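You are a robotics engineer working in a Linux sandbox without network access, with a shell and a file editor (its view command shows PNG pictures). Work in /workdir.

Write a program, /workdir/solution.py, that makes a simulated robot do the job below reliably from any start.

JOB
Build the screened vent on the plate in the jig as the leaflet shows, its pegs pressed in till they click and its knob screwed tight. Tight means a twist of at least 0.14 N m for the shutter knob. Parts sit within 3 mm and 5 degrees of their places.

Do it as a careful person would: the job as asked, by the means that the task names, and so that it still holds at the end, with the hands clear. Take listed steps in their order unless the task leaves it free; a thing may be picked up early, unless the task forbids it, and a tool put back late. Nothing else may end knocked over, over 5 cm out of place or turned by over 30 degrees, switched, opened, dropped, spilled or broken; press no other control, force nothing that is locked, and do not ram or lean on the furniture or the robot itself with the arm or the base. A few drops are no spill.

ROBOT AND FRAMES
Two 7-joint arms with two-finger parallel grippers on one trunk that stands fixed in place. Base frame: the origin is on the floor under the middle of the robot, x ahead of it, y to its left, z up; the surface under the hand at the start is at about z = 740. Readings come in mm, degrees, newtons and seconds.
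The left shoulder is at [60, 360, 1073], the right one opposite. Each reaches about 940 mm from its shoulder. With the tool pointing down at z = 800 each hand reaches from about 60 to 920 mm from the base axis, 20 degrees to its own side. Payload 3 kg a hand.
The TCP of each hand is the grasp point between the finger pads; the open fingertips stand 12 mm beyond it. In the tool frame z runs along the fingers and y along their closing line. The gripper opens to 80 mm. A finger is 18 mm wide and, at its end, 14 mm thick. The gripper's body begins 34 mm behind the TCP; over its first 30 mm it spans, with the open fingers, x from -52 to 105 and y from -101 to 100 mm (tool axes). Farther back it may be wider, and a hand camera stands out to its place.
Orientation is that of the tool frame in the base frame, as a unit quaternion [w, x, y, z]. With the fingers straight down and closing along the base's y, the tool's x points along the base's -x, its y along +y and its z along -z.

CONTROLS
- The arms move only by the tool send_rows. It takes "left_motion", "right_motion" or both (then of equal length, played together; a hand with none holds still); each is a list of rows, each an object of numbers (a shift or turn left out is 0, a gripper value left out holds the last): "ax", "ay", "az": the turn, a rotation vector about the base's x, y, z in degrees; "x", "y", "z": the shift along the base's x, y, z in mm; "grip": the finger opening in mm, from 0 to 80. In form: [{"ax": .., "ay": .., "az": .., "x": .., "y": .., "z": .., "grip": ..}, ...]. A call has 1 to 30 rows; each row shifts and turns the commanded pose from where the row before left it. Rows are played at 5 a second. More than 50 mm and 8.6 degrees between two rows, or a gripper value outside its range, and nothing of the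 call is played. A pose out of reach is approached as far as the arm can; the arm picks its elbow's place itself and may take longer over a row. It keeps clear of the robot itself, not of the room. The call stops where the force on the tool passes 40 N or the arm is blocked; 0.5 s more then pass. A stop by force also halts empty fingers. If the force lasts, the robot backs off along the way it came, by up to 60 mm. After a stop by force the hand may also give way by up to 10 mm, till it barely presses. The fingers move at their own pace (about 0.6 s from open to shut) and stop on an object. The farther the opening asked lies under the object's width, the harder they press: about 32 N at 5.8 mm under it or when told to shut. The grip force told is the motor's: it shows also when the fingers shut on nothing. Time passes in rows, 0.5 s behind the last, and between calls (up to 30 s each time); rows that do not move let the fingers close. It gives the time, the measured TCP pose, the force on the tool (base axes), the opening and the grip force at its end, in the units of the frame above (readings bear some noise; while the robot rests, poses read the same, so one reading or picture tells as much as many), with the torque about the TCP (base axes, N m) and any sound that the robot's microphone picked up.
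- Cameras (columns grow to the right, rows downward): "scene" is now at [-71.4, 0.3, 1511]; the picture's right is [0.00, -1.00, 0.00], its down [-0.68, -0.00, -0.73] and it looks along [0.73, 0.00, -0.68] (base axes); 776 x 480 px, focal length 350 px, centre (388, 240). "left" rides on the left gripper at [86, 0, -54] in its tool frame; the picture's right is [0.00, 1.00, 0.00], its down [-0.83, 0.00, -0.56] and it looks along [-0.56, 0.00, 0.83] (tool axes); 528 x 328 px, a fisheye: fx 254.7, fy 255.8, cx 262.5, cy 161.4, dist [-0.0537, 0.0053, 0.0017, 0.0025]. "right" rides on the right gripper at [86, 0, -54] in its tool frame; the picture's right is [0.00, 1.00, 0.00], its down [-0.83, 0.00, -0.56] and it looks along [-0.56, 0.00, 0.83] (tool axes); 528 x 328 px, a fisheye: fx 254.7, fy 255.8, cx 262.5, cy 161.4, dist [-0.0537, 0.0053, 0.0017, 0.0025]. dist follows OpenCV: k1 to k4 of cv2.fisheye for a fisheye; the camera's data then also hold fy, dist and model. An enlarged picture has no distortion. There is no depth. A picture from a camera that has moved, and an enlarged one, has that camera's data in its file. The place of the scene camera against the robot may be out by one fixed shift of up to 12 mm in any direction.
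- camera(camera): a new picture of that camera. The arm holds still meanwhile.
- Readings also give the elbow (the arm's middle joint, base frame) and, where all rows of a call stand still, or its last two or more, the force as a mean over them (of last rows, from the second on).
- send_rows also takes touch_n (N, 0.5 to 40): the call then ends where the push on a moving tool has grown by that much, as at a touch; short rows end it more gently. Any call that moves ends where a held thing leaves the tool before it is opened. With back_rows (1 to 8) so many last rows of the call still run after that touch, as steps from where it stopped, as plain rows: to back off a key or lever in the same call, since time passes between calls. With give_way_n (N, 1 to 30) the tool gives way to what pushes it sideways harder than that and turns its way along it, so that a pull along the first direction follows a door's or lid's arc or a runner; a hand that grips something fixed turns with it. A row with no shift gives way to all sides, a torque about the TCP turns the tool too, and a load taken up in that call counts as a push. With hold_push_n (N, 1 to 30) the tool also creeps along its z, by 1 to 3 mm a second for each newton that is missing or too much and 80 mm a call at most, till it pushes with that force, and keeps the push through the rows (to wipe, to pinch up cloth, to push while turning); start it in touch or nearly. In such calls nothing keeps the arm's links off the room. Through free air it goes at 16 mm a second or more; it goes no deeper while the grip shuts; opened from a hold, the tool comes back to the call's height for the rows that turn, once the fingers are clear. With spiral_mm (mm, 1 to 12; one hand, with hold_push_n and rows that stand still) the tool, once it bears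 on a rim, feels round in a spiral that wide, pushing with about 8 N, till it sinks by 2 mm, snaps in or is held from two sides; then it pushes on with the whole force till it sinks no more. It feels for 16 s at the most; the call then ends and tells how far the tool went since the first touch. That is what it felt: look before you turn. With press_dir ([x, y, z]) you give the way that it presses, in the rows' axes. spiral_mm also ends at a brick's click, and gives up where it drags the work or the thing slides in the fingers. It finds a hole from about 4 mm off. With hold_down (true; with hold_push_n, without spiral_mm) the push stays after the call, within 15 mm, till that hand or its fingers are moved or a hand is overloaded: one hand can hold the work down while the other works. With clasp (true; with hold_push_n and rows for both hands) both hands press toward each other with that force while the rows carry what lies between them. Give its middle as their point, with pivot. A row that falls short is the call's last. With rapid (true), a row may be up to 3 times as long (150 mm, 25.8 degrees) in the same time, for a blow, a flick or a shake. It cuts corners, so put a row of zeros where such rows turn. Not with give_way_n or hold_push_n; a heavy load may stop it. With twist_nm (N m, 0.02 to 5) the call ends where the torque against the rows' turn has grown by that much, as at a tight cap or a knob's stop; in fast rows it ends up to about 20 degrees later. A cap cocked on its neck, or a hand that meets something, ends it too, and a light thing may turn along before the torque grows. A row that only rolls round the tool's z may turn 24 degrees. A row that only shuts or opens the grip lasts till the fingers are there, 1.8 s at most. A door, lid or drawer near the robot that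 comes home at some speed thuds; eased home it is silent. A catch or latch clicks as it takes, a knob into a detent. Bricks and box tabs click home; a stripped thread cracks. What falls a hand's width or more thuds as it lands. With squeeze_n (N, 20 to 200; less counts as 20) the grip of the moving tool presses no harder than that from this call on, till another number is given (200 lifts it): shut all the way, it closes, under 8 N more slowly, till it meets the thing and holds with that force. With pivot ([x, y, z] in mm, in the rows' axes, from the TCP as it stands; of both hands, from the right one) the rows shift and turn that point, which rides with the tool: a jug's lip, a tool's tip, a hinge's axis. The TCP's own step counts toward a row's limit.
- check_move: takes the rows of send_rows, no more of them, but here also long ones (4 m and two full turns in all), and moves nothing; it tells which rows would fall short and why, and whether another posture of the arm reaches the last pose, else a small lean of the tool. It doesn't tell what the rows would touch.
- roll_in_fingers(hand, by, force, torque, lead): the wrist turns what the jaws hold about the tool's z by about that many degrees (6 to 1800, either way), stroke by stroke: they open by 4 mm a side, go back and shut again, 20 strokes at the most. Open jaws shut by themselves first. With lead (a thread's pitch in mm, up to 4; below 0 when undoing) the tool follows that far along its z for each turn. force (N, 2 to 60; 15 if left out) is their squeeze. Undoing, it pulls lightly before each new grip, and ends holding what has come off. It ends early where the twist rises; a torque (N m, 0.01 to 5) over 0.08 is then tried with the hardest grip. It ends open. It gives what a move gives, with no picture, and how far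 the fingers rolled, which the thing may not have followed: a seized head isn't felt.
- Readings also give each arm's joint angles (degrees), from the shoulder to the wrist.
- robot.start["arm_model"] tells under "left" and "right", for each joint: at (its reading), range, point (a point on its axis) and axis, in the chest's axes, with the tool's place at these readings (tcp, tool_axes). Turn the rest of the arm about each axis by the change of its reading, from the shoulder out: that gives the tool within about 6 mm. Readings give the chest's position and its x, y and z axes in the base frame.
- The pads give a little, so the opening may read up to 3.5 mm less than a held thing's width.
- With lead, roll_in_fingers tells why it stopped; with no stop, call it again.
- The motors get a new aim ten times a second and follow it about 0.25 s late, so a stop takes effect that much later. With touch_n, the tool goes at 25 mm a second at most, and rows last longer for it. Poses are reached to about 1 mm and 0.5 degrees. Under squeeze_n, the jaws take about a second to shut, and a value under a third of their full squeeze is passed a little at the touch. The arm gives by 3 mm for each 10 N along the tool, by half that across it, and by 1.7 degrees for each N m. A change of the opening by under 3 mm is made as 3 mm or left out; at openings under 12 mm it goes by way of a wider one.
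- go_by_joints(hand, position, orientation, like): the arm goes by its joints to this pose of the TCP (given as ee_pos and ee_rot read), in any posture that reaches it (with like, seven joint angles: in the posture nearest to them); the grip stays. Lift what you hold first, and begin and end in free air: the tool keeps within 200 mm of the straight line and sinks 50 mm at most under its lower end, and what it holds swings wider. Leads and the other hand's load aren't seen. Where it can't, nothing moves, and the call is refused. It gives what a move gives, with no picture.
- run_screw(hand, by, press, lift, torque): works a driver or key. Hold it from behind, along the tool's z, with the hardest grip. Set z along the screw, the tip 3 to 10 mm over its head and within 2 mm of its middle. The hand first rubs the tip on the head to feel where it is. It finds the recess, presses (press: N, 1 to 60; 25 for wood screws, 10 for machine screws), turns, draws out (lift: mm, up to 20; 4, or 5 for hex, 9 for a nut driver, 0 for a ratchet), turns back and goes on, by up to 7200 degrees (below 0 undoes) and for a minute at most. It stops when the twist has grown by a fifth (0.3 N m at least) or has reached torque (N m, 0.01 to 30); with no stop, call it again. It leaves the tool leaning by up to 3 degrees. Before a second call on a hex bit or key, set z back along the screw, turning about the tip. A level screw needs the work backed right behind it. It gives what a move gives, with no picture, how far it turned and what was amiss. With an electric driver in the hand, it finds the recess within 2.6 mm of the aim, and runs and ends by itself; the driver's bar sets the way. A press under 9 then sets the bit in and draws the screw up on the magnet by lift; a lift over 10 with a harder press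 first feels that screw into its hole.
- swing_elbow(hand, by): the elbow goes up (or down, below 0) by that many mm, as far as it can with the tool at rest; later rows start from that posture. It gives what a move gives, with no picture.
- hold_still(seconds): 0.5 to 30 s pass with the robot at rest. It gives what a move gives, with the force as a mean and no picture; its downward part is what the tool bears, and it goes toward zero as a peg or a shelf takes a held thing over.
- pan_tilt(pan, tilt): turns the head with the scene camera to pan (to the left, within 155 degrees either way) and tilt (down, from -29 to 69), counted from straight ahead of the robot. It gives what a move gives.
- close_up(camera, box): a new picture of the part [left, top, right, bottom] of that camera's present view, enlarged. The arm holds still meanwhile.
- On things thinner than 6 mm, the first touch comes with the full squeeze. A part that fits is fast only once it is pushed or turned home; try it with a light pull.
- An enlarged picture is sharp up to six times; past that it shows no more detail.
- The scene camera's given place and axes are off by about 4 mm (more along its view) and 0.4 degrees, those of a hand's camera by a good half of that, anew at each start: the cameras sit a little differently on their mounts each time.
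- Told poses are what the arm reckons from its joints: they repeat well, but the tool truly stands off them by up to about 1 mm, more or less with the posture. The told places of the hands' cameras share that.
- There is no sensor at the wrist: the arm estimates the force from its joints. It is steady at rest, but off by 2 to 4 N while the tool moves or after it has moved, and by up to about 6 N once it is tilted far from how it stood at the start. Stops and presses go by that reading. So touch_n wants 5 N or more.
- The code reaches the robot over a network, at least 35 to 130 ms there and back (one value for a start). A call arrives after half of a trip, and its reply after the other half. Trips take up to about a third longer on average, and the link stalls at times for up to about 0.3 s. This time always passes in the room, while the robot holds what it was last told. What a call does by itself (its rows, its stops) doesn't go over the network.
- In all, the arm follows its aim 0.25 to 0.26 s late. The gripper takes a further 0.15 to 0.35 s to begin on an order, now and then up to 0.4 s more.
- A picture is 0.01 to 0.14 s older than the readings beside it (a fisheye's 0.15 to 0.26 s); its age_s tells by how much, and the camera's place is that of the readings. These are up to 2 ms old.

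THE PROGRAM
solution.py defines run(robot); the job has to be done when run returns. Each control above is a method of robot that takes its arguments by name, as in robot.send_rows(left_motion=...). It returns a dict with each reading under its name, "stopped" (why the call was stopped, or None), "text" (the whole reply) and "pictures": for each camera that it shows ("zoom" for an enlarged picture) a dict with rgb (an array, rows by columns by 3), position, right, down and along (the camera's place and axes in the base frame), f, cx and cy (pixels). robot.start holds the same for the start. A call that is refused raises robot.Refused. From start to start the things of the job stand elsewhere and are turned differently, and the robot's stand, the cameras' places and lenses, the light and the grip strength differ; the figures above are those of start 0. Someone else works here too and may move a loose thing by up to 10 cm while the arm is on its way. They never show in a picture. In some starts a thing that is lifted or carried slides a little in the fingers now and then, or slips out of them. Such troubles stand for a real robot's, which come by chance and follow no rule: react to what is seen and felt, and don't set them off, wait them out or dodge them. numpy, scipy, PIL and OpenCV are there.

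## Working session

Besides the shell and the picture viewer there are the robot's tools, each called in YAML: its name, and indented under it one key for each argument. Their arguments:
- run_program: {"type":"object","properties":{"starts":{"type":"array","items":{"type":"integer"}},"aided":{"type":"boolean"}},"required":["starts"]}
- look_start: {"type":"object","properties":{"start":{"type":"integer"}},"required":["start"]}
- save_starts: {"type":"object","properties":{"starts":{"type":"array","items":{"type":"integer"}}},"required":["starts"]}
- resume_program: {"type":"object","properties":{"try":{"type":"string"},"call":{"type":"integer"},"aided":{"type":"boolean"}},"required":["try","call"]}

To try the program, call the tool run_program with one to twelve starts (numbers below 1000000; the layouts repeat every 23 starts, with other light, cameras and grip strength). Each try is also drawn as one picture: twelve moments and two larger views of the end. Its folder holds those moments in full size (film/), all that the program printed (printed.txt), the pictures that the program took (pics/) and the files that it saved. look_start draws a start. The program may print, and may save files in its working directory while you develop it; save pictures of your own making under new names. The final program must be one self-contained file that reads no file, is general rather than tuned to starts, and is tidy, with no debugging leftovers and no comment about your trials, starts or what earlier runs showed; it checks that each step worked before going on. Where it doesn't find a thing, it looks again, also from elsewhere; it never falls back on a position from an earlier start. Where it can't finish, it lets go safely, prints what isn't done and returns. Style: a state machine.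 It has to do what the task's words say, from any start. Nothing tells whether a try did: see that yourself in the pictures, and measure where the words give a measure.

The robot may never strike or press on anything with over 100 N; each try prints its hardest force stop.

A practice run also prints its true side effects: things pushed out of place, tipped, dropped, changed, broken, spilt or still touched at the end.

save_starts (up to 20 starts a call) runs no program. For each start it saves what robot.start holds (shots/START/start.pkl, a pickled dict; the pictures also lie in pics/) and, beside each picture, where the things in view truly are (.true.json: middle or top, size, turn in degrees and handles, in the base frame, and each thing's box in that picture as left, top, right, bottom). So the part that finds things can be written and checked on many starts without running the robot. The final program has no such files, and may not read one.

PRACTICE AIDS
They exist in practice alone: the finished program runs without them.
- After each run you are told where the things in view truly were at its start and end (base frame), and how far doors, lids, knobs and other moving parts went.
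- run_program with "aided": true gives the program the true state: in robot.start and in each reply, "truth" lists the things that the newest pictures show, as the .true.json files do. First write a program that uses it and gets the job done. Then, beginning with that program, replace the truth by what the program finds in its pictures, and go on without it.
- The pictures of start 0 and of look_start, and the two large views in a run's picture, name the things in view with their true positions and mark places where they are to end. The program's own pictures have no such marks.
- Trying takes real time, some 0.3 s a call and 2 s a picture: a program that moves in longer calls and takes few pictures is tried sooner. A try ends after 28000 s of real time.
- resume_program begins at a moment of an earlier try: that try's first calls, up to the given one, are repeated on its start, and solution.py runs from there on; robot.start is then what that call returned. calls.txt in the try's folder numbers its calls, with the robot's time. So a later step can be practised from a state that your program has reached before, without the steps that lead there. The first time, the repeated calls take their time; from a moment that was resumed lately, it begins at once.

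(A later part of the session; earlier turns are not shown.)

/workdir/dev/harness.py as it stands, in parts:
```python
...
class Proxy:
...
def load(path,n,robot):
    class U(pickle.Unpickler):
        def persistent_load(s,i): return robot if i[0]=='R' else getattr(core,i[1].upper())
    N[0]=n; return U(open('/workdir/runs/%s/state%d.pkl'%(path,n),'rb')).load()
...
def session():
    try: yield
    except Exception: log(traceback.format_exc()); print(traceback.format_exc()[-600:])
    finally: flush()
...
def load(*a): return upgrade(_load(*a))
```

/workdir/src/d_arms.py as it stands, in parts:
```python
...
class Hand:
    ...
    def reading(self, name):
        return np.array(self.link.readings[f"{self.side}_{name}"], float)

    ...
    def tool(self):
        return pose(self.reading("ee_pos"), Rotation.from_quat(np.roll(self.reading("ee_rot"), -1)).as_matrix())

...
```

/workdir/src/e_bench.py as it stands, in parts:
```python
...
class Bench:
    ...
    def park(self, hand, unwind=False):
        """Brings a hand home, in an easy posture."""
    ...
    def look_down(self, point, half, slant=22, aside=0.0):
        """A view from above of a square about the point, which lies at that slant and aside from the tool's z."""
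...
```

```bash
cd /workdir && cat src/g_handling.py
```

```text
# ---------------------------------------------------------------- taking and putting down

HOVER = 45.0
STAGING_COST, TIGHT_COST, BAD_GRASP_COST = 4.0, 6.0, 3.0
ON_SIDE = {KNOB: pose(Z * 21.5, turn(Y * 100)), PEG: pose(-X, turn(Y * 38))}
STAGES = [np.array([x, y, TABLE_HEIGHT]) for x in (480, 420, 540) for y in range(-330, 331, 55)]


def tilt_of(part):
    return angle_between(part.pose[:3, 2], Z)


def upset(part):
    """Whether a knob has fallen over, or a peg stands on its head."""
    return part.shape.turned and tilt_of(part) > HABITS[part.shape].stances[0][1] + 45


def grasps_to_carry(part):
    if part.shape is PEG:
        return round_grasps(-26, 8, range(140, 221, 10), (150, 210)) if upset(part) else peg_grasps_to_carry(part.pose)
    if part.shape is KNOB:
        return round_grasps(19, 31, range(-135, 136, 15), np.multiply(SIDES, max(tilt_of(part) - 45, 0)))
    depths = {SCREEN: (4.2,), SHUTTER: (9.5, 7), GUIDE: (14, 9, 5)}[part.shape]
    grasps = bar_grasps(part.shape, depths, (0,) if part.shape is SCREEN else (0, -8, 8, -14, 14))
    by_stud = round_grasps(SHUTTER_THICK + 1.5, 6, range(-40, 41, 10))
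    return grasps.joined(by_stud, TIGHT_COST) if part.shape is SHUTTER else grasps


def slide_starts(part, way, fingers):
    """Tool poses from which the fingers can slide a part one way, their costs, and whether they bear on its top.

    They push it from behind, or hook a peg by its head, or drag a flat part by a corner.
    """
    corners, centre = part.corners, np.average(part.boxes.middle, 0, part.boxes.half.prod(1))
    along, across = np.abs(way @ fingers.tools[:, :3, :2]).T
    levels = [corners[:, 2].min() + 0.22 * np.ptp(corners[:, 2])] + [part.pose[2, 3] + 4.2] * (part.shape is PEG)
    for hooked, level in enumerate(levels):
        behind = np.max((centre - corners[corners[:, 2] > level]) @ way)
        behind += 2 + (9 - 5 * hooked) * along + fingers.widths / 2 * across
        starts = pose((*centre[:2], level)) @ fingers.tools
        starts[:, :3, 3] -= np.outer(behind, way)
        yield starts, fingers.costs + 3 * hooked, False
    if not part.shape.turned and tilt_of(part) < 2:
        x, y, z = part.shape.boxes.half[0]
        spots = apply(part.pose, [(a * (x - 12), b * (y - 9), 2 * z) for a in SIDES for b in SIDES])
        nearest = min(spots, key=lambda point: np.linalg.norm(np.abs(point) - SHOULDER))
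        yield pose(nearest) @ fingers.tools, np.where(fingers.openings > 0, np.inf, fingers.costs + TIGHT_COST), True


def last_grasps(grasps, endings):
    """For each hand, the grasps that serve best at the goal."""
    return {hand: grasps.best(costs, 25) for hand, (costs, _) in endings.items()}


def still_there(part, seen):
    """Whether a fit bears out where a part was just measured; from close by, round parts show few sharp edges."""
    least = HABITS[part.shape].least_score * (0.45 if part.shape.turned else 0.7)
    return seen.share > least and apart(seen.pose, part.pose)[0] < 5


def as_tilted(part, t):
    """The pose in which a part, tilted as it is now, touches the table where it is to lie at pose t."""
    rotation = t[:3, :3] @ laid_flat(part.shape, part.pose)[:3, :3].T @ part.pose[:3, :3]
    lowest = part.shape.boxes.at(pose(rotation=rotation)).corners()[..., 2].min()
    return pose((*t[:2, 3], TABLE_HEIGHT - lowest), rotation)


class Handling:
    """Plans and makes the moves that bring a part from one place to another."""

    def __init__(self, bench):
        self.bench = bench

    def rate(self, hand, grasps, part, t=None):
        """Rates grasps of a part at a pose, or else where it lies, where a miss asks for more room and another way."""
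        t, margin, bad = (part.pose, min(part.misses, 2), part.bad_grasps) if t is None else (t, 0, [])
        costs = rate(hand, grasps, t, self.bench.boxes(part).grown(margin) + TABLE, part.shape.boxes)
        return costs + BAD_GRASP_COST * sum(alike(t @ grasps.tools, tool) for tool in bad)

    def endings(self, part, grasps, goals):
        """For each hand, each grasp's least cost at the goals (pairs of pose and cost), and which goal that is."""
        table = {hand: np.array([self.rate(hand, grasps, part, t) + cost for t, cost in goals])
                 for hand in self.bench.hands}
        return {hand: (grasps.costs + costs.min(0), costs.argmin(0)) for hand, costs in table.items()}

    def plan_direct(self, part, grasps, goals, endings):
        plans = []
        for hand, (costs, which) in endings.items():
            costs = costs + self.rate(hand, grasps, part)
            i = costs.argmin()
            plans.append(Plan(costs[i], hand, grasps.tools[i], grasps.widths[i], grasps.openings[i],
                              goals[which[i]][0]))
        return cheapest(plans)

    def free_stages(self, part):
        """Poses on the table, near the robot, where the part would lie well clear of everything."""
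        yaws = range(0, 360, 30)
        others, places = self.bench.boxes(part), []
        for place in sorted(STAGES, key=lambda place: abs(place[1] - part.middle[1] / 2) + 3 * abs(place[0] - 480)):
            poses = np.array([lying(part.shape, place, yaw) for yaw in yaws])
            poses = poses[part.shape.boxes.clearance(poses, others, 50) >= 50]
            places += [poses] if len(poses) else []
        return places

    def plan_by_stages(self, part, lasts):
        """The best move to a free place where the part can be taken anew with one of the last grasps of a hand.

        An upset part that cannot be righted in one move is laid on its side there.
        """
        carry = grasps_to_carry(part)
        firsts = {hand: carry.best(carry.costs + self.rate(hand, carry, part), 40)
                  for hand in self.bench.hands}
        sidelong = [ON_SIDE[part.shape] @ pose(rotation=turn(Z * spin)) for spin in range(0, 360, 30) if upset(part)]
        plans = []
        for rank, poses in enumerate(self.free_stages(part)[:14]):
            for t in poses:
                onward = min(np.min(last.costs + self.rate(hand, last, part, t), initial=np.inf)
                             for hand, last in lasts.items())
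                goals = [(0, t), (2, as_tilted(part, t))] + [(2 * STAGING_COST, t @ tipped) for tipped in sidelong]
                for (hand, first), (extra, goal) in itertools.product(firsts.items(), goals):
                    if np.isfinite(onward) and len(first.costs):
                        costs = first.costs + self.rate(hand, first, part, goal)
                        i = costs.argmin()
                        cost = costs[i] + extra + onward + 0.1 * rank + apart(part.pose, t)[1] / 400
                        plans.append(Plan(cost, hand, first.tools[i], first.widths[i], first.openings[i], goal))
            if rank >= 2 and np.isfinite(cheapest(plans).cost):
                break
        return cheapest(plans)

    def tightness(self, part, carry, t=None):
        """The least cost of taking a part at a pose, or else where it lies."""
        return min(np.min(carry.costs + self.rate(hand, carry, part, t)) for hand in self.bench.hands)

    def free_runs(self, part):
        """For each way in which a part can be slid to a place where it can be taken: the best length and its cost."""
        others, carry, runs = self.bench.boxes(part), grasps_to_carry(part), np.arange(20, 141, 15)
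        carry, leeway = carry.best(carry.costs, 200), min(part.shape.boxes.clearance(part.pose, others)[0], 0) - 4
        for way in map(direction, range(0, 360, 15)):
            ends = np.array([shifted(part.pose, way * run) for run in runs])
            rooms = part.shape.boxes.clearance(ends, others)
            costs = [self.tightness(part, carry, t) + run / 40 - room / 6 for t, run, room in
                     zip(ends[np.minimum.accumulate(rooms) > leeway], runs, rooms)]
            if np.isfinite(costs).any():
                yield way, runs[np.argmin(costs)], min(costs)

    def plan_slide(self, part):
        """The best way to slide a part out of a tight or far place."""
        obstacles, fingers, slides = self.bench.boxes(part).grown(-1.5) + TABLE, pointing_poses((0, -1, 1)), []
        for (way, run, cost), hand in itertools.product(self.free_runs(part), self.bench.hands):
            for starts, extra, on_top in slide_starts(part, way, fingers):
                sweeps, costs = fingers._replace(tools=starts), np.zeros(len(starts))
                for by in np.linspace(0, run + 2, 5):
                    costs = np.maximum(costs, rate(hand, sweeps, pose(way * by), obstacles, NOTHING))
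                    i = np.argmin(costs + extra)
                    if by > min(run, 45):
                        slides.append(Slide(costs[i] + extra[i] + cost + 5 * (by < run), hand, starts[i],
                                            fingers.openings[i], way * by, on_top))
        return cheapest(slides)

    def slide(self, part, plan):
        hand = plan.hand
        self.bench.travel(hand, raised(plan.start, HOVER))
        view = hand.look(part.boxes.grown(8).corners())
        seen = self.see_thing(view, part, part.pose)
        if not still_there(part, seen):
            return
        hand.grip(plan.opening)
        start = shifted(plan.start, (seen.pose[:3, 3] - part.pose[:3, 3]) * [1, 1, 0])
        hand.shift(view.tool, raised(start, 12), 12, touch_n=12)
        if plan.on_top:
            hand.bear_down(22)
        elif hand.correct(start, 2, touch_n=8):
            raise Trouble(f"the fingers met something beside the {part.shape.name}")
        log('   sliding from', fmt(hand.tool), fmt(start), plan.on_top)
        hand.move(shifted(hand.aim, plan.shift), 3, touch_n=18 if plan.on_top else 9)
        part.pose = shifted(part.pose, (hand.tool[:3, 3] - start[:3, 3]) * [1, 1, 0])
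        hand.move(shifted(hand.aim, -2 * unit(plan.shift)), 2)
        hand.move(raised(hand.aim, HOVER), 12)

    def move_neighbour(self, part):
        """Puts aside the nearest loose part that can be taken, if one lies close by; tells whether it did."""
        for other in self.bench.loose(part, 110):
            self.bench.locate(other)
            carry = grasps_to_carry(other)
            plan = self.plan_by_stages(other, dict.fromkeys(self.bench.hands, carry.best(carry.costs, 25)))
            if np.isfinite(plan.cost):
                self.stage(other, plan)
                return True
        return False

    def make_room(self, part):
        """Finds a part, and gets it out of a place that is too tight for the fingers or where they kept failing."""
        self.bench.locate(part)
        for _ in range(6):
            cost = self.tightness(part, grasps_to_carry(part)) + 2 * TIGHT_COST * (part.misses >= 2)
            plan = self.plan_slide(part) if cost > TIGHT_COST else Plan()
            log('   tight', round(cost, 1))
            if plan.cost < cost:
                neighbours, part.misses = self.bench.loose(part, 40), 0
                self.slide(part, plan)
                self.bench.take_stock(neighbours)
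            elif np.isfinite(cost) or not self.move_neighbour(part):
                return
            self.bench.locate(part)

    def see_thing(self, view, thing, expected, hand=None):
        """Fits a standing thing in one view, close to where it is expected."""
        small = thing.shape.turned
        freedom = (3, 3, 0.3, 0.2, 0.2, 4) if small else (3, 3, 2 if thing.shape is SCREEN else 0.1, 0.05, 0.05, 2)
        held = hand.load.at(view.tool).grown(1) if hand else NOTHING
        return fit(thing.shape, expected, [view], self.bench.blockers(thing, *thing.members) + held, freedom)

    def see_held(self, hand, margin=8):
        """Measures how the part sits in the fingers; gives the view."""
        hand.check_hold()
        view = hand.look(hand.load.at(hand.tool).grown(margin).corners())
        shape, expected = hand.part.shape, view.tool @ inverse(hand.grasp)
        if shape.turned:
            seen = best_of(fit(shape, shifted(expected, by * view.camera[:3, 1]), [view], NOTHING,
                               (0.5, 1.5, 0.05, 0.1, 0.1, 0.1), 2.5, view.camera[:3, :3]) for by in (0, -3, 3))
        else:
            seen = fit(shape, expected, [view], NOTHING, (3, 1, 3, 1, 4, 1), 2.5, view.tool[:3, :3])
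        log('   held', fmt(seen), 'moved', fmt(inverse(expected) @ seen.pose))
        if seen.share > 0.7 * HABITS[shape].least_score:
            hand.grasp = inverse(seen.pose) @ view.tool
        return view

    def close_in(self, part, seen, plan, unloaded):
        """Brings the open fingers exactly to a thin part, without bearing on what it lies on."""
        hand = plan.hand
        for _ in range(3):
            if hand.reading("contact_force")[2] > unloaded + 3.5:
                hand.move(raised(hand.aim, 1.5), 1.5, rest=1)
                return
            view = hand.look(part.boxes.grown(8).corners())
            seen = self.see_thing(view, part, seen.pose)
            if not still_there(part, seen):
                raise Trouble(f"the {part.shape.name} is not between the fingers")
            lack = (seen.pose @ plan.grasp - view.tool)[:3, 3]
            if abs(lack[2]) < 0.5 and np.linalg.norm(lack) < 1.2:
                return
            hand.shift(view.tool, shifted(view.tool, 0.8 * lack), 2, touch_n=9)

    def pick(self, part, plan):
        """Takes a part and lifts it a little; false if it no longer lay as planned."""
        hand = plan.hand
        if hand.gap < 70:
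            hand.grip(80)
        self.bench.travel(hand, raised(part.pose @ plan.grasp, HOVER))
        view = hand.look(part.boxes.grown(8).corners())
        seen = self.see_thing(view, part, part.pose)
        part.misses += 1
        if not still_there(part, seen):
            return False
        hand.grip(plan.opening)
        target = seen.pose @ plan.grasp
        part.bad_grasps.append(target)
        hand.shift(view.tool, raised(target, 12), 12, touch_n=12)
        unloaded = hand.reading("contact_force")[2]
        if hand.correct(target, 2.5, touch_n=9) and apart(hand.tool, target)[0] > 2.5:
            raise Trouble(f"the fingers met something beside the {part.shape.name}")
        if part.shape is SCREEN:
            self.close_in(part, seen, plan, unloaded)
        hand.grip(0)
        if not -4 < hand.gap - plan.width < 2.5:
            raise Trouble(f"the fingers missed the {part.shape.name}")
        hand.part, hand.grasp, part.misses, part.bad_grasps = part, plan.grasp, 0, []
        stopped = hand.move(raised(hand.aim, 25), 6)
        if stopped:
            raise Trouble(stopped)
        self.see_held(hand)
        return True

    def let_go(self, hand, opening):
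        part = hand.part
        part.put(hand.tool @ inverse(hand.grasp))
        hand.part = None
        hand.grip(opening)
        hand.move(raised(hand.aim, HOVER), 12)

    def set_down(self, plan):
        """Lays the held part on the table at the plan's goal."""
        hand, part = plan.hand, plan.hand.part
        target = plan.goal @ hand.grasp
        self.bench.travel(hand, raised(target, HOVER))
        hand.correct(raised(target, 8), 12, touch_n=12)
        hand.correct(raised(target, 1.2), 1.5, touch_n=6)
        self.let_go(hand, plan.opening + 4)
        part.pose = plan.goal

    def recover(self, hand):
        """Gets a hand clear after a step that did not work; what it still holds goes back to where it lay."""
        part = hand.part
        if part and hand.gap < 3:
            last = hand.tool @ inverse(hand.grasp)
            hand.part, part.pose = None, raised(last, part.pose[2, 3] - last[2, 3])
        if not hand.part and 0.5 < hand.gap < 70:
            hand.grip(hand.gap + 6)
        hand.aim = hand.tool
        if hand.tool[2, 3] < TABLE_HEIGHT + 130:
            hand.move(raised(hand.aim, HOVER), 10)
        if hand.part:
            self.set_down(Plan(hand=hand, opening=hand.gap + 6, goal=part.pose))

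    def stage(self, part, plan):
        if self.pick(part, plan):
            self.set_down(plan)

    def fetch(self, part, grasps, goals):
        """Takes a part so that it can go to one of the goals, laying it down and taking it anew if that is better."""
        endings = self.endings(part, grasps, goals)
        for attempt in range(6):
            self.make_room(part)
            direct = self.plan_direct(part, grasps, goals, endings)
            floor = min(costs.min() for costs, _ in endings.values())
            staged = Plan()
            if direct.cost > floor + STAGING_COST * (1 + attempt):
                staged = self.plan_by_stages(part, last_grasps(grasps, endings))
            if staged.cost + STAGING_COST < direct.cost:
                self.stage(part, staged)
            elif np.isinf(direct.cost):
                part.misses += 1
                raise Trouble(f"the {part.shape.name} cannot be taken where it lies")
            elif self.pick(part, direct):
                return direct
        raise Trouble(f"the {part.shape.name} could not be taken")

    def clear_away(self, part, grasps, goals):
        """Moves a part to a free place from which it can go on to one of the goals."""
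        self.make_room(part)
        plan = self.plan_by_stages(part, last_grasps(grasps, self.endings(part, grasps, goals)))
        if np.isinf(plan.cost):
            part.misses += 1
            raise Trouble(f"the {part.shape.name} cannot be taken where it lies")
        self.stage(part, plan)

    def line_up(self, hand, base, goal, tolerance):
        """Brings the held part to a pose given in the frame of a standing thing, seeing both in one picture."""
        seen = base.pose
        for attempt in range(4):
            view = self.see_held(hand, 25)
            seen = self.see_thing(view, base, seen, hand).pose
            target = seen @ goal @ hand.grasp
            corners = hand.load.corners().reshape(-1, 3)
            lack = apply(target, corners) - apply(view.tool, corners)
            log('   lack', lack.mean(0).round(2), np.abs(lack).max(0).round(2))
            if np.abs(lack / (1, 1, 2)).max() < tolerance:
                return
            stopped = hand.shift(view.tool, between(view.tool, target, 1 if attempt == 0 else 0.8)[0], 4, touch_n=10)
            if stopped:
                raise Trouble(stopped)

    def lower(self, hand, floor, pace=1.5, beyond=7.0):
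        """Lowers the held part till it bears; gives how far its origin then is above the floor."""
        def height():
            return (hand.tool @ inverse(hand.grasp))[2, 3] - floor

        hand.move(raised(hand.aim, -max(height(), 0) - beyond), pace, touch_n=6)
        hand.check_hold()
        log('   height', round(height(), 1))
        return height()

    def feel_in(self, hand, floor, limit, sways, sink, **lowering):
        """Lowers the held part, and rubs it round with each sway while it stays over the limit; gives its height."""
        height = self.lower(hand, floor, **lowering)
        for first, second in sways:
            if height > limit:
                hand.rub(first, second, sink)
                height = self.lower(hand, floor, **lowering)
        return height

    def plan_at(self, t, grasps, without=()):
        """The best of the grasps, with either hand, of something that stays where it is."""
        obstacles, plans = self.bench.boxes(*without) + TABLE, []
        for hand in self.bench.hands:
            costs = grasps.costs + rate(hand, grasps, t, obstacles, NOTHING)
            i = costs.argmin()
            plans.append(Plan(costs[i], hand, grasps.tools[i], grasps.widths[i], grasps.openings[i], t))
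        if np.isinf(cheapest(plans).cost):
            raise Trouble("the fingers cannot get there")
        return cheapest(plans)
```

```bash
cd /workdir && cat src/h_job.py
```

```text
# ---------------------------------------------------------------- the job

POCKET_DEEP, SHUTTER_BACK = 5.5, 1.2
PEG_STARTED, PRESS_FORCE = 14.0, 33.0
STUD_TOP, KNOB_SEAT, KNOB_STARTED = SHUTTER_THICK + STUD_HIGH, SHUTTER_THICK - 1, 6.5
THREAD_PITCH, THREAD_TURN, STROKE = 1.0, 6.2 * 360, 100.0
TIGHT_TWIST, JAM_TWIST = 0.3, 0.9
MOST_VISITS = 12


class State(enum.Enum):
    SURVEY = "finding the jig"
    SCREEN = "the screen"
    SHUTTER = "the shutter"
    CLEAR = "clearing the room round the jig"
    FAR_GUIDE = "the far guide"
    NEAR_GUIDE = "the near guide"
    PEGS = "the pegs"
    KNOB = "the knob"
    TIGHTEN = "tightening the knob"
    CHECK = "the last check"
    DONE = "done"


class Seat:
    """Where a part belongs in the jig's frame, turned by any of the yaws, and the part that was last put there."""

    def __init__(self, shape, place, yaws):
        self.shape, self.place, self.yaws = shape, np.array(place, float), yaws
        self.part, self.pushes, self.clicked = None, 0, False

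    @property
    def started(self):
        return bool(self.part and self.part.started)

    def goals(self, plate, shift=(0, 0, 0), tips=(0,)):
        """Poses in which the part may be let go, with their costs; it may be tipped outward where reach asks for it."""
        lift = self.shape.boxes.half[0, 1] * np.sin(np.radians(tips))
        return [(plate @ pose(self.place + shift + Z * up, turn(Y * -tip) @ turn(Z * yaw)), 0.55 * tip)
                for yaw in self.yaws for tip, up in zip(tips, lift)]

    def offsets(self, t):
        """How far the corners of a long part, or the origin of a round one, lie from the seat at pose t."""
        marks = self.shape.boxes.corners()[0] * (not self.shape.turned)
        return min((apply(t, marks) - apply(seat, marks) for seat, _ in self.goals(np.eye(4))), key=np.linalg.norm)


def seated_fit(shape, place, last, views, blockers, level):
    """Fits a part on its seat, from the seat's place and the part's last pose; like edges may lie close together."""
    if shape.turned:
        return best_of(fit(shape, pose((x, y, place[2] + up)), views, blockers, (3, 3, 4, 0, 0, 0))
                       for x, y in (place[:2], last[:2, 3]) for up in range(0, 25, 4))
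    if level:
        return best_of(fit(shape, last @ pose(X * by), views, blockers, (3, 3, 1, 0, 0, 1)) for by in range(-32, 33, 4))
    found = settle(shape, last, views, blockers)
    if shape is not SCREEN:
        return found
    rim = pose((*found.pose[:2, 3], place[2] + POCKET_DEEP / 2), turn(Z * heading(found.pose[:3, 0])))
    starts = [rim @ pose((by, 0, up), turn(Y * pitch))
              for by in np.arange(-10, 11, 2.5) for up, pitch in ((-2.7, 0), (0, -2), (0, 2), (2.7, 0))]
    return best_of([found, *(fit(shape, t, views, blockers, (3, 3, 2, 2, 2, 2), 2) for t in starts)])


class Job:
    """The steps of the job. Each does a piece of work, or sees that it is done, and gives the next state."""

    def __init__(self, robot):
        self.bench = Bench(Link(robot))
        self.handling = Handling(self.bench)
        self.screen = Seat(SCREEN, (0, 0, -POCKET_DEEP), (90, -90))
        self.shutter = Seat(SHUTTER, (0, 0, 0), (90, -90))
        self.far_guide, self.near_guide = Seat(GUIDE, (GUIDE_X, 0, 0), (-90,)), Seat(GUIDE, (-GUIDE_X, 0, 0), (90,))
        self.pegs = [Seat(PEG, (a * HOLE_X, b * HOLE_Y, GUIDE_THICK + PEG_HEAD / 2), range(0, 360, 10))
                     for a in (1, -1) for b in SIDES]
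        self.knob, self.turn_left = Seat(KNOB, (0, 0, KNOB_SEAT), (0,)), THREAD_TURN

    @property
    def jig(self):
        return self.bench.all(JIG)[0]

    def see_plate(self, views):
        """The plate's pose as it appears in the views; once the guides hide much of it, they help to tell."""
        guides = [seat.part for seat in (self.far_guide, self.near_guide) if seat.part and seat.part.built_in]
        shape, fitted = (JIG_WITH_GUIDES, guides) if len(guides) == 2 else (JIG, [])
        found = fit(shape, self.jig.pose, views, self.bench.blockers(self.jig, *fitted), (3, 3, 2, 0, 0, 0.3))
        return found.pose if found.score > 0.25 else self.jig.pose

    def holds(self, seat, limits, shift=(0, 0, 0), level=False):
        """Looks whether the part that was put on a seat sits there, within the limits along the plate's axes.

        It also notes whether the part is at least started. A part that is held down is known to be level.
        """
        part = seat.part
        if part is None:
            return False
        views = [self.bench.look_down(apply(self.jig.pose, seat.place), max(seat.shape.radius + 30, 70), slant, aside)
                 for slant, aside in TWO_VIEWS]
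        plate = self.see_plate(views)
        last = plate @ inverse(self.jig.pose) @ part.pose
        found = seated_fit(seat.shape, apply(plate, seat.place), last, views, self.bench.blockers(part), level)
        offsets = np.abs(seat.offsets(inverse(plate) @ found.pose) - shift).max(0)
        log('holds', fmt(found), offsets.round(1), 'plate', (plate - self.jig.pose)[:3, 3].round(1), truth(seat.shape.name, found.pose[:3, 3]))
        part.started = (found.score > 0.8 * HABITS[seat.shape].least_score
                        and np.all(offsets < (12, 28 if level else 12, 26)))
        part.built_in = part.started and np.all(offsets < limits)
        if part.started:
            part.pose, part.rough, part.missing = self.jig.pose @ inverse(plate) @ found.pose, False, False
        if part.built_in and not seat.shape.turned:
            height = apply(self.jig.pose, seat.place)[2]
            part.pose = pose((*part.pose[:2, 3], height), turn(Z * heading(part.pose[:3, 0])))
        return part.built_in

    def bring(self, seat, grasps, goals):
        """Fetches the handiest part for a seat; gives the plan."""
        def handiness(part):
            plan = self.handling.plan_direct(part, grasps, goals, self.handling.endings(part, grasps, goals))
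            return plan.cost, part.middle[0]

        parts = [part for part in self.bench.all(seat.shape) if not part.built_in]
        if not parts:
            raise Trouble(f"a {seat.shape.name} is missing")
        return self.handling.fetch(min(parts, key=handiness) if len(parts) > 1 else parts[0], grasps, goals)

    def hover(self, plan, height, tolerance):
        """Holds the part at a height over its goal."""
        self.bench.travel(plan.hand, raised(plan.goal @ plan.hand.grasp, 25))
        self.handling.line_up(plan.hand, self.jig, raised(inverse(self.jig.pose) @ plan.goal, height), tolerance)

    def leave(self, seat, plan):
        for other in (self.far_guide, self.near_guide, *self.pegs):
            if other.part is plan.hand.part:
                other.part = None
        seat.part, seat.pushes, seat.clicked = plan.hand.part, 0, False
        seat.part.started = True
        self.handling.let_go(plan.hand, plan.opening)

    def survey(self):
        for hand in self.bench.hands:
            self.bench.park(hand)
            hand.calibrate()
        self.bench.survey()
        return State.SCREEN

    def point_at(self, point, without, height):
        """Brings shut fingers to a height over a point; gives the hand."""
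        plan = self.handling.plan_at(pose(point), pointing_poses(), without)
        hand, tool = plan.hand, plan.goal @ plan.grasp
        self.bench.travel(hand, raised(tool, height + 15))
        hand.grip(0)
        hand.correct(raised(tool, height), 5)
        return hand

    def rub_in(self, seat, across):
        """Slides a part that rests on a rim to its seat, under a light finger that then sways along and across."""
        part = seat.part
        lack = (apply(self.jig.pose, seat.place) - part.pose[:3, 3]) * [1, 1, 0]
        top = apply(part.pose, Z * 2 * part.shape.boxes.half[0, 2])
        hand = self.point_at(np.maximum(top, (-np.inf, -np.inf, self.jig.pose[2, 3] + 1)), [part], 8)
        hand.bear_down(18)
        hand.move(shifted(hand.aim, lack + unit(lack)), 1.0)
        log('dragged', fmt(hand.tool), hand.reading('contact_force'), truth(part.shape.name, top))
        hand.rub(across * X, 2.5 * Y, 1.5)
        log('rubbed', fmt(hand.tool), hand.reading('contact_force'), truth(part.shape.name, top))
        hand.move(raised(hand.aim, HOVER), 12)
        part.pose = shifted(part.pose, lack)
        seat.pushes += 1

    def fit_screen(self):
        """The screen's height shows poorly; the more often it has been rubbed in, the less is asked of that."""
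        if self.holds(self.screen, (1.6, 1.6, min(2.4 + self.screen.pushes, 5.5))):
            return State.SHUTTER
        if self.screen.started and self.screen.pushes < 6:
            self.rub_in(self.screen, 2.5)
            return State.SCREEN
        plan = self.bring(self.screen, bar_grasps(SCREEN, (3.2,)), self.screen.goals(self.jig.pose, Z * 4.3))
        self.hover(plan, 6, 0.8)
        self.handling.lower(plan.hand, plan.goal[2, 3])
        plan.hand.rub(2.2 * X, 2.2 * Y, 3)
        self.leave(self.screen, plan)
        return State.SCREEN

    def fit_shutter(self):
        """The shutter goes down a little toward the robot, which leaves more room for the far guide."""
        if self.holds(self.shutter, (2.6, 6, 5.5), -2 * SHUTTER_BACK * X):
            return State.CLEAR
        goals = self.shutter.goals(self.jig.pose, -SHUTTER_BACK * X)
        plan = self.bring(self.shutter, bar_grasps(SHUTTER, (8, 6)), goals)
        self.hover(plan, 4, 0.7)
        self.handling.lower(plan.hand, plan.goal[2, 3])
        self.leave(self.shutter, plan)
        return State.SHUTTER

    def peg_task(self, seat):
        return peg_grasps_to_insert(), seat.goals(self.jig.pose, Z * (PEG_LONG - PEG_HEAD - PEG_STARTED))

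    def knob_task(self):
        """The knob is best held with the camera high, since it then tells best how far the knob is from the stud."""
        return round_grasps(20, 31, range(-30, 31, 10), (30,)), [
            (self.jig.pose @ pose(self.knob.place + Z * KNOB_STARTED, turn(Z * yaw)), 0) for yaw in range(0, 360, 45)]

    def clear(self):
        """Small parts beside the jig are moved away while the hand can still get at them."""
        self.bench.take_stock([])
        for part in self.bench.all(PEG) + self.bench.all(KNOB):
            if self.jig.boxes.distance(part.middle).min() < 70:
                seat = min(self.pegs, key=lambda seat: np.linalg.norm(apply(self.jig.pose, seat.place) - part.middle))
                self.handling.clear_away(part, *(self.peg_task(seat) if part.shape is PEG else self.knob_task()))
                return State.CLEAR
        return State.FAR_GUIDE

    def slide_shutter(self, height, width, to_guide=False):
        """Takes the shutter by its stud or knob and slides it to the middle, and on to the far guide if asked."""
        part, (away, along) = self.shutter.part, self.jig.pose[:3, :2].T
        grasps = round_grasps(SHUTTER_THICK + height, width, range(-30, 31, 10))
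        plan = self.handling.plan_at(part.pose, grasps, [part, self.knob.part])
        hand = plan.hand
        self.bench.travel(hand, raised(part.pose @ plan.grasp, 30))
        view = hand.look(part.boxes.grown(25).corners())
        seen = self.handling.see_thing(view, part, part.pose).pose
        middle = seen[:3, 3] + self.jig.pose[:3, 3] - part.pose[:3, 3]
        hand.grip(plan.opening)
        hand.shift(view.tool, seen @ plan.grasp, 4, touch_n=9)
        hand.grip(0)
        for _ in range(4):
            seen = self.handling.see_thing(hand.look(part.boxes.grown(25).corners()), part, seen).pose
            lack = (middle - seen[:3, 3]) @ along
            log('slide lack', round(lack, 1), truth('shutter'))
            if abs(lack) < 0.7:
                break
            before = hand.tool
            hand.move(shifted(hand.aim, lack * along), 1.5, rest=1, touch_n=12)
            seen = shifted(seen, hand.tool[:3, 3] - before[:3, 3])
        if to_guide:
            hand.move(shifted(hand.aim, ((middle - seen[:3, 3]) @ away + 5.5) * away), 1.0, touch_n=8)
        part.pose = pose(self.jig.pose[:3, 3], part.pose[:3, :3])
        hand.grip(plan.opening)
        hand.move(raised(hand.aim, HOVER), 12)

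    def guide_task(self, seat):
        inward = -np.sign(seat.place[0])
        tips = (0, 4, 8, 11) if inward < 0 else (0,)
        return bar_grasps(GUIDE, (5.5,)), seat.goals(self.jig.pose, 0.9 * inward * X, tips)

    def take_off_stray_guide(self, seat):
        for part in self.bench.all(GUIDE):
            on_jig = self.jig.boxes.distance(part.middle).min() < 20 and part.middle[2] > self.jig.pose[2, 3]
            if on_jig and not part.built_in:
                self.handling.clear_away(part, *self.guide_task(seat))

    def put_guide(self, seat):
        plan = self.bring(seat, *self.guide_task(seat))
        hand, outward, along = plan.hand, np.sign(seat.place[0]) * self.jig.pose[:3, 0], self.jig.pose[:3, 1]
        self.hover(plan, 14, 0.7)
        over, sways = hand.tool, [(sway * along, 0.2 * sway * outward) for sway in (2.5, 3.5)]
        for aside, ahead in ((0, 0), (0.4, 4), (0.4, -4), (1.3, 0), (-1, 0)):
            if aside:
                hand.correct(raised(hand.tool, over[2, 3] - hand.tool[2, 3]), 3)
                hand.correct(shifted(over, aside * outward + ahead * along), 2, touch_n=8)
            if self.handling.feel_in(hand, plan.goal[2, 3], 6, sways, 3) <= 6:
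                hand.move(raised(hand.aim, 0.7), 1.0)
                hand.move(shifted(hand.aim, 4.5 * outward), 1.0, rest=1, touch_n=11)
                self.leave(seat, plan)
                return
        raise Trouble("the guide does not go down between the posts")

    def guide_holds(self, seat):
        """Looks whether a guide sits right; one that is only started is rubbed in, or else taken off."""
        while not self.holds(seat, (1.8, 2, 5)):
            if not seat.started or seat.pushes >= 2:
                self.take_off_stray_guide(seat)
                return False
            self.rub_in(seat, 0)
        return True

    def fit_far_guide(self):
        if self.guide_holds(self.far_guide):
            return State.NEAR_GUIDE
        if not self.holds(self.shutter, (3, 7, 5.5), -2 * SHUTTER_BACK * X):
            return State.SHUTTER
        self.put_guide(self.far_guide)
        return State.FAR_GUIDE

    def fit_near_guide(self):
        if self.guide_holds(self.near_guide):
            return State.PEGS
        if not self.holds(self.shutter, (10, 28, 4), level=True):
            return State.SHUTTER
        self.slide_shutter(3, 6, to_guide=True)
        self.put_guide(self.near_guide)
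        return State.NEAR_GUIDE

    def start_peg(self, seat):
        """Stands a peg in its hole."""
        plan = self.bring(seat, *self.peg_task(seat))
        hand, guide = plan.hand, (self.far_guide if seat.place[0] > 0 else self.near_guide).part
        self.bench.travel(hand, shifted(plan.goal @ hand.grasp, 25 * Z - 22 * plan.goal[:3, 0]))
        view = self.handling.see_held(hand, 25)
        seen = best_of(self.handling.see_thing(view, guide, guide.pose @ pose(X * by), hand) for by in (0, -4, 4)).pose
        mouth = min((apply(seen, (a * HOLE_Y, GUIDE_HOLE, GUIDE_THICK)) for a in SIDES),
                    key=lambda point: np.linalg.norm(point - plan.goal[:3, 3]))
        target = pose(mouth + Z * (PEG_TIP + 4), plan.goal[:3, :3]) @ hand.grasp
        hand.shift(view.tool, target, 8, touch_n=8)
        for aside in (0, 3.5, -3.5):
            hand.correct(shifted(target, aside * plan.goal[:3, 0]), 2, touch_n=8)
            floor = mouth[2] + PEG_TIP - PEG_STARTED
            if self.handling.feel_in(hand, floor, 5.5, [(2 * X, 2 * Y)], 2, pace=2, beyond=3) <= 5.5:
                self.leave(seat, plan)
                return
        raise Trouble("the peg does not find its hole")

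    def press_peg(self, seat):
        """Presses a peg home with the shut fingers, and listens for the click."""
        hand = self.point_at(apply(self.jig.pose, seat.place + Z * (PEG_HEAD / 2 + 0.5)), [seat.part], 28)
        self.bench.link.heard.clear()
        hand.move(raised(hand.aim, -44), 2, touch_n=PRESS_FORCE + 2 * min(seat.pushes, 2))
        log('pressed', hand.tool[:3, 3].round(1), self.bench.link.heard)
        hand.move(raised(hand.aim, HOVER), 12)
        seat.pushes += 1
        seat.clicked |= bool(self.bench.link.heard & {"snap", "click"})

    def fit_pegs(self):
        """A peg counts as home when it has clicked and is down, or stays quite down under three presses."""
        seat = next((seat for seat in self.pegs if not (seat.part and seat.part.built_in)), None)
        if seat is None:
            return State.KNOB
        if not self.holds(seat, (3, 3, 3.5 if seat.clicked else 2 if seat.pushes >= 3 else 0)):
            (self.press_peg if seat.started else self.start_peg)(seat)
        return State.PEGS

    def knob_on_stud(self, height):
        """Looks how far the shutter has slid, and whether the knob is on its stud and at most that high."""
        if not self.holds(self.shutter, (10, 28, 5), level=True):
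            raise Trouble("the shutter is not seen in its place")
        self.knob.place[1] = apply(inverse(self.jig.pose), self.shutter.part.pose[:3, 3])[1]
        return self.holds(self.knob, (6, 6, height))

    def fit_knob(self):
        if self.knob_on_stud(KNOB_STARTED + 3):
            return State.TIGHTEN
        plan = self.bring(self.knob, *self.knob_task())
        hand, members = plan.hand, [seat.part for seat in (self.shutter, self.far_guide, self.near_guide)]
        shutter = Thing(SHUTTER_IN_GUIDES, self.jig.pose @ pose(self.knob.place * Y, turn(Z * 90)), members)
        goal = pose(Z * (STUD_TOP + 3), shutter.pose[:3, :3].T @ plan.goal[:3, :3])
        self.bench.travel(hand, raised(shutter.pose @ goal @ hand.grasp, 20))
        self.handling.line_up(hand, shutter, goal, 0.6)
        sways = [(sway * X, sway * Y) for sway in (1.5, 2.5, 3.5)]
        if not -4 < self.handling.feel_in(hand, plan.goal[2, 3], 2.5, sways, 2.5, pace=1.0) <= 2.5:
            raise Trouble("the knob does not go onto the stud")
        self.leave(self.knob, plan)
        self.turn_left = THREAD_TURN
        return State.KNOB

    def plan_strokes(self, knob):
        """The hand, and its grasp in the knob's frame, that can turn the knob through a whole stroke."""
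        grasps, plans = round_grasps(20, 31, range(-24, 25, 6)), []
        stroke = [knob @ pose(rotation=turn(-Z * by)) for by in np.linspace(0, STROKE, 6)]
        for hand in self.bench.hands:
            costs = grasps.costs + sum(self.handling.rate(hand, grasps, self.knob.part, t) for t in stroke)
            rolls = [hand.posture(t @ grasps.tools)[3] for t in (stroke[0], stroke[-1])]
            costs[np.abs(rolls[1] - rolls[0]) > STROKE + 60] = np.inf
            i = costs.argmin()
            plans.append(Plan(costs[i], hand, grasps.tools[i], 31, grasps.openings[i], knob))
        if np.isinf(cheapest(plans).cost):
            raise Trouble("no hand can turn the knob")
        return cheapest(plans)

    def stroke(self, plan, axis, angle, turn_pace, twist):
        """Takes the knob, turns it and lets go; gives how far the hand turned and whether the twist stopped it."""
        hand, thread = plan.hand, max(self.turn_left, 0) * THREAD_PITCH / 360
        start = pose((*axis[:2], self.jig.pose[2, 3] + KNOB_SEAT + thread)) @ plan.grasp
        hand.correct(start, 30, turn_pace=8.2)
        if apart(hand.tool, start)[0] > 1.2:
            hand.correct(start, 2)
        hand.grip(0)
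        if abs(hand.gap - 30) > 3:
            raise Trouble("the fingers missed the knob")
        before, push = hand.tool, 1.5 if self.turn_left > THREAD_TURN - 400 else 0.3
        stopped = hand.follow([shifted(turned(hand.aim, -Z * angle * share, axis), -Z * push * share)
                               for share in np.linspace(0.05, 1, 20)], turn_pace=turn_pace, twist_nm=twist)
        made = apart(before, hand.tool)[1]
        log('stroke', round(self.turn_left), round(made), truth('knob'), truth('shutter'))
        self.turn_left -= made
        hand.grip(plan.opening)
        return made, bool(stopped)

    def tighten(self):
        """Runs the knob down its whole thread, and then on till two slow strokes in a row soon meet the twist.

        The arm's own friction can pass for that twist, so it is not heeded earlier. The pads slip on a tight knob.
        """
        part = self.knob.part
        plan = self.plan_strokes(pose(part.pose[:3, 3]))
        hand, firm = plan.hand, 0
        self.bench.travel(hand, raised(plan.goal @ plan.grasp, HOVER))
        view = hand.look(part.boxes.grown(60).corners())
        axis = self.handling.see_thing(view, part, part.pose).pose[:3, 3]
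        hand.grip(plan.opening)
        hand.shift(view.tool, pose(axis) @ plan.grasp, 5, touch_n=9)
        for _ in range(45):
            if self.turn_left > 0:
                self.stroke(plan, axis, min(STROKE, self.turn_left + 5), 7.5, JAM_TWIST)
                continue
            made, stopped = self.stroke(plan, axis, STROKE / 2, 2, TIGHT_TWIST * (1 if self.turn_left > -150 else 0.7))
            firm = firm + 1 if stopped and made < 25 else 0
            if firm == 2:
                hand.move(raised(hand.aim, HOVER), 12)
                return State.CHECK
        raise Trouble("the knob does not get tight")

    def check(self):
        """Turning the knob slides the shutter, so that is brought back to the middle before all is looked over."""
        if not self.holds(self.shutter, (10, 1.1 if self.shutter.pushes < 2 else 1.8, 5), level=True):
            if not self.shutter.started:
                raise Trouble("the shutter is not seen in its place")
            self.slide_shutter(20, 31)
            self.shutter.pushes += 1
            return State.CHECK
        if not all(self.holds(seat, (3, 3, 3.5)) for seat in self.pegs):
            return State.PEGS
        return State.DONE if self.knob_on_stud(3.5) else State.KNOB

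    def step(self, state):
        return {State.SURVEY: self.survey, State.SCREEN: self.fit_screen, State.SHUTTER: self.fit_shutter,
                State.CLEAR: self.clear, State.FAR_GUIDE: self.fit_far_guide, State.NEAR_GUIDE: self.fit_near_guide,
                State.PEGS: self.fit_pegs, State.KNOB: self.fit_knob, State.TIGHTEN: self.tighten,
                State.CHECK: self.check}[state]()

    def regain(self):
        """After trouble: gets both hands empty and clear and looks over the loose parts; tells whether that worked."""
        for _ in range(3):
            with reported("getting clear"):
                for hand in self.bench.hands:
                    self.handling.recover(hand)
                if len(self.bench.all(JIG)) and not self.jig.rough:
                    self.bench.take_stock(self.bench.loose())
                return True
        return False

    def withdraw(self):
        for hand in self.bench.hands:
            with reported("withdrawing"):
                if hand.part:
                    self.handling.lower(hand, TABLE_HEIGHT, 3)
                    self.handling.let_go(hand, hand.gap + 8)
                self.bench.park(hand)

    def work(self, state=State.SURVEY):
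        """Runs the steps; a step that makes no headway in several visits ends the job."""
        visits = collections.Counter()
        while state is not State.DONE:
            progress = state, sum(thing.built_in for thing in self.bench.things)
            visits[progress] += 1
            if visits[progress] > MOST_VISITS:
                break
            with reported(state.value):
                state = self.step(state)
                continue
            if not self.regain():
                break
            state = State.KNOB if state is State.TIGHTEN else state
        self.withdraw()
        left = [later.value for later in State][list(State).index(state):-1]
        print("Not done: " + ", ".join(left) if left else "The vent is built.")


def run(robot):
    Job(robot).work()
```

```bash
cd /workdir && ls runs | tail -20 && ls runs/050_start206 | head -20 && sed -n 655,675p runs/050_start206/calls.txt | cut -c1-220 && ls runs/037_start64/*.pkl | head -40
```

```text
048_start121
049_start112
049_start12
049_start3
050_start200
050_start201
050_start202
050_start203
050_start204
050_start205
050_start206
050_start207
050_start208
050_start209
050_start210
050_start211
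051_start206
052_start202
053_start202
054_start206
calls.txt
film
film.png
pics
printed.txt
solution.py
655 1370.1 s send_rows
656 1372.4 s send_rows
657 1373.4 s send_rows
658 1375.4 s send_rows
659 1375.4 s close_up
660 1377.5 s swing_elbow
661 1384.1 s send_rows
662 1385.4 s send_rows
663 1392.2 s send_rows
664 1398.8 s send_rows
665 1402.1 s send_rows
666 1403.6 s send_rows
667 1405.4 s send_rows
668 1406.7 s swing_elbow
669 1409.1 s send_rows
670 1414.7 s go_by_joints
runs/037_start64/state0.pkl
runs/037_start64/state100.pkl
runs/037_start64/state107.pkl
runs/037_start64/state128.pkl
runs/037_start64/state135.pkl
runs/037_start64/state154.pkl
runs/037_start64/state174.pkl
runs/037_start64/state204.pkl
runs/037_start64/state211.pkl
runs/037_start64/state270.pkl
runs/037_start64/state335.pkl
runs/037_start64/state340.pkl
runs/037_start64/state365.pkl
runs/037_start64/state376.pkl
runs/037_start64/state382.pkl
runs/037_start64/state403.pkl
runs/037_start64/state414.pkl
runs/037_start64/state419.pkl
runs/037_start64/state439.pkl
runs/037_start64/state451.pkl
runs/037_start64/state457.pkl
runs/037_start64/state479.pkl
runs/037_start64/state490.pkl
runs/037_start64/state495.pkl
runs/037_start64/state525.pkl
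runs/037_start64/state534.pkl
runs/037_start64/state659.pkl
runs/037_start64/state675.pkl
runs/037_start64/state76.pkl
```

```bash
cd /workdir && cp solution.py dev/sol_v5a.py && cat > solution.py <<'EOF'
import sys; sys.path.insert(0,'/workdir/dev')
from harness import *
def run(robot):
  with session():
    j=load('037_start64',419,Proxy(robot)); j.bench.link.readings=robot.start
    for h in j.bench.hands: h.aim=h.tool; h.part=None
    h=j.bench.hands[0]
    print(h.tool[:3,3].round(),h.reading('joint angles'),h.wound_up)
    j.bench.park(h,unwind=True); print(h.tool[:3,3].round(),h.reading('joint angles'),h.wound_up)
    v=j.bench.look_down(np.array([388,538,748.]),50); print(h.tool[:3,3].round(),h.reading('joint angles'),h.wound_up)
    j.bench.park(h); print(h.tool[:3,3].round(),h.reading('joint angles'),h.wound_up)
EOF
```

```text
(no output)
```

resume_program:
  try: "050_start206"
  call: 663

```text
start 206: the program ran to its end; ended at 1414 s after 9 calls; force stops 0; side effects: none; picture: runs/055_start206/film.png
truly, at the start (base frame, mm): insect screen middle [810.0, 238.0, 756.0], turned 0.0 degrees; slotted shutter middle [840.0, 366.0, 763.0], turned 54.0 degrees; rebated guide middle [802.0, -168.0, 749.0], turned 1.0 degrees; rebated guide middle [808.0, -268.0, 749.0], turned 14.0 degrees; headed peg middle [602.0, 14.0, 747.0], turned -95.0 degrees; headed peg middle [623.0, -63.0, 747.0], turned 124.0 degrees; headed peg middle [605.0, -133.0, 747.0], turned 31.0 degrees; headed peg middle [698.0, 70.0, 747.0], turned 165.0 degrees; shutter knob middle [678.0, -83.0, 758.0], turned 16.0 degrees; vent plate middle [810.0, 20.0, 760.0], turned -90.0 degrees
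truly, at the end (base frame, mm): insect screen middle [810.0, 20.0, 765.0], turned -90.0 degrees; slotted shutter middle [811.0, 20.0, 779.0], turned -90.0 degrees; rebated guide middle [850.0, 20.0, 777.0], turned -90.0 degrees; rebated guide middle [771.0, 20.0, 777.0], turned 90.0 degrees; headed peg middle [377.0, 542.0, 747.0], turned -49.0 degrees; headed peg middle [767.0, -65.0, 777.0], turned -152.0 degrees; headed peg middle [853.0, -65.0, 777.0], turned -143.0 degrees; headed peg middle [853.0, 105.0, 777.0], turned -79.0 degrees; shutter knob middle [478.0, -56.0, 758.0], turned 18.0 degrees
[380. 539. 894.] [-139.2   36.8  100.9  157.7  -55.1   46.     9.5] True
[380. 540. 979.] [-16.8 -24.7 -13.4 158.2  -7.3  46.  -24.1] False
[378. 527. 870.] [   8.6   -8.7  -39.6  163.3  -14.1   24.  -149.4] False
[380. 540. 979.] [-16.9 -24.8 -13.3 158.4  -7.7  45.7 -23.7] False
```

```bash
cd /workdir && dev/stub && cat solution.py
```

```text
import sys; sys.path.insert(0,'/workdir/dev')
from harness import *
def run(robot): go(robot)
```

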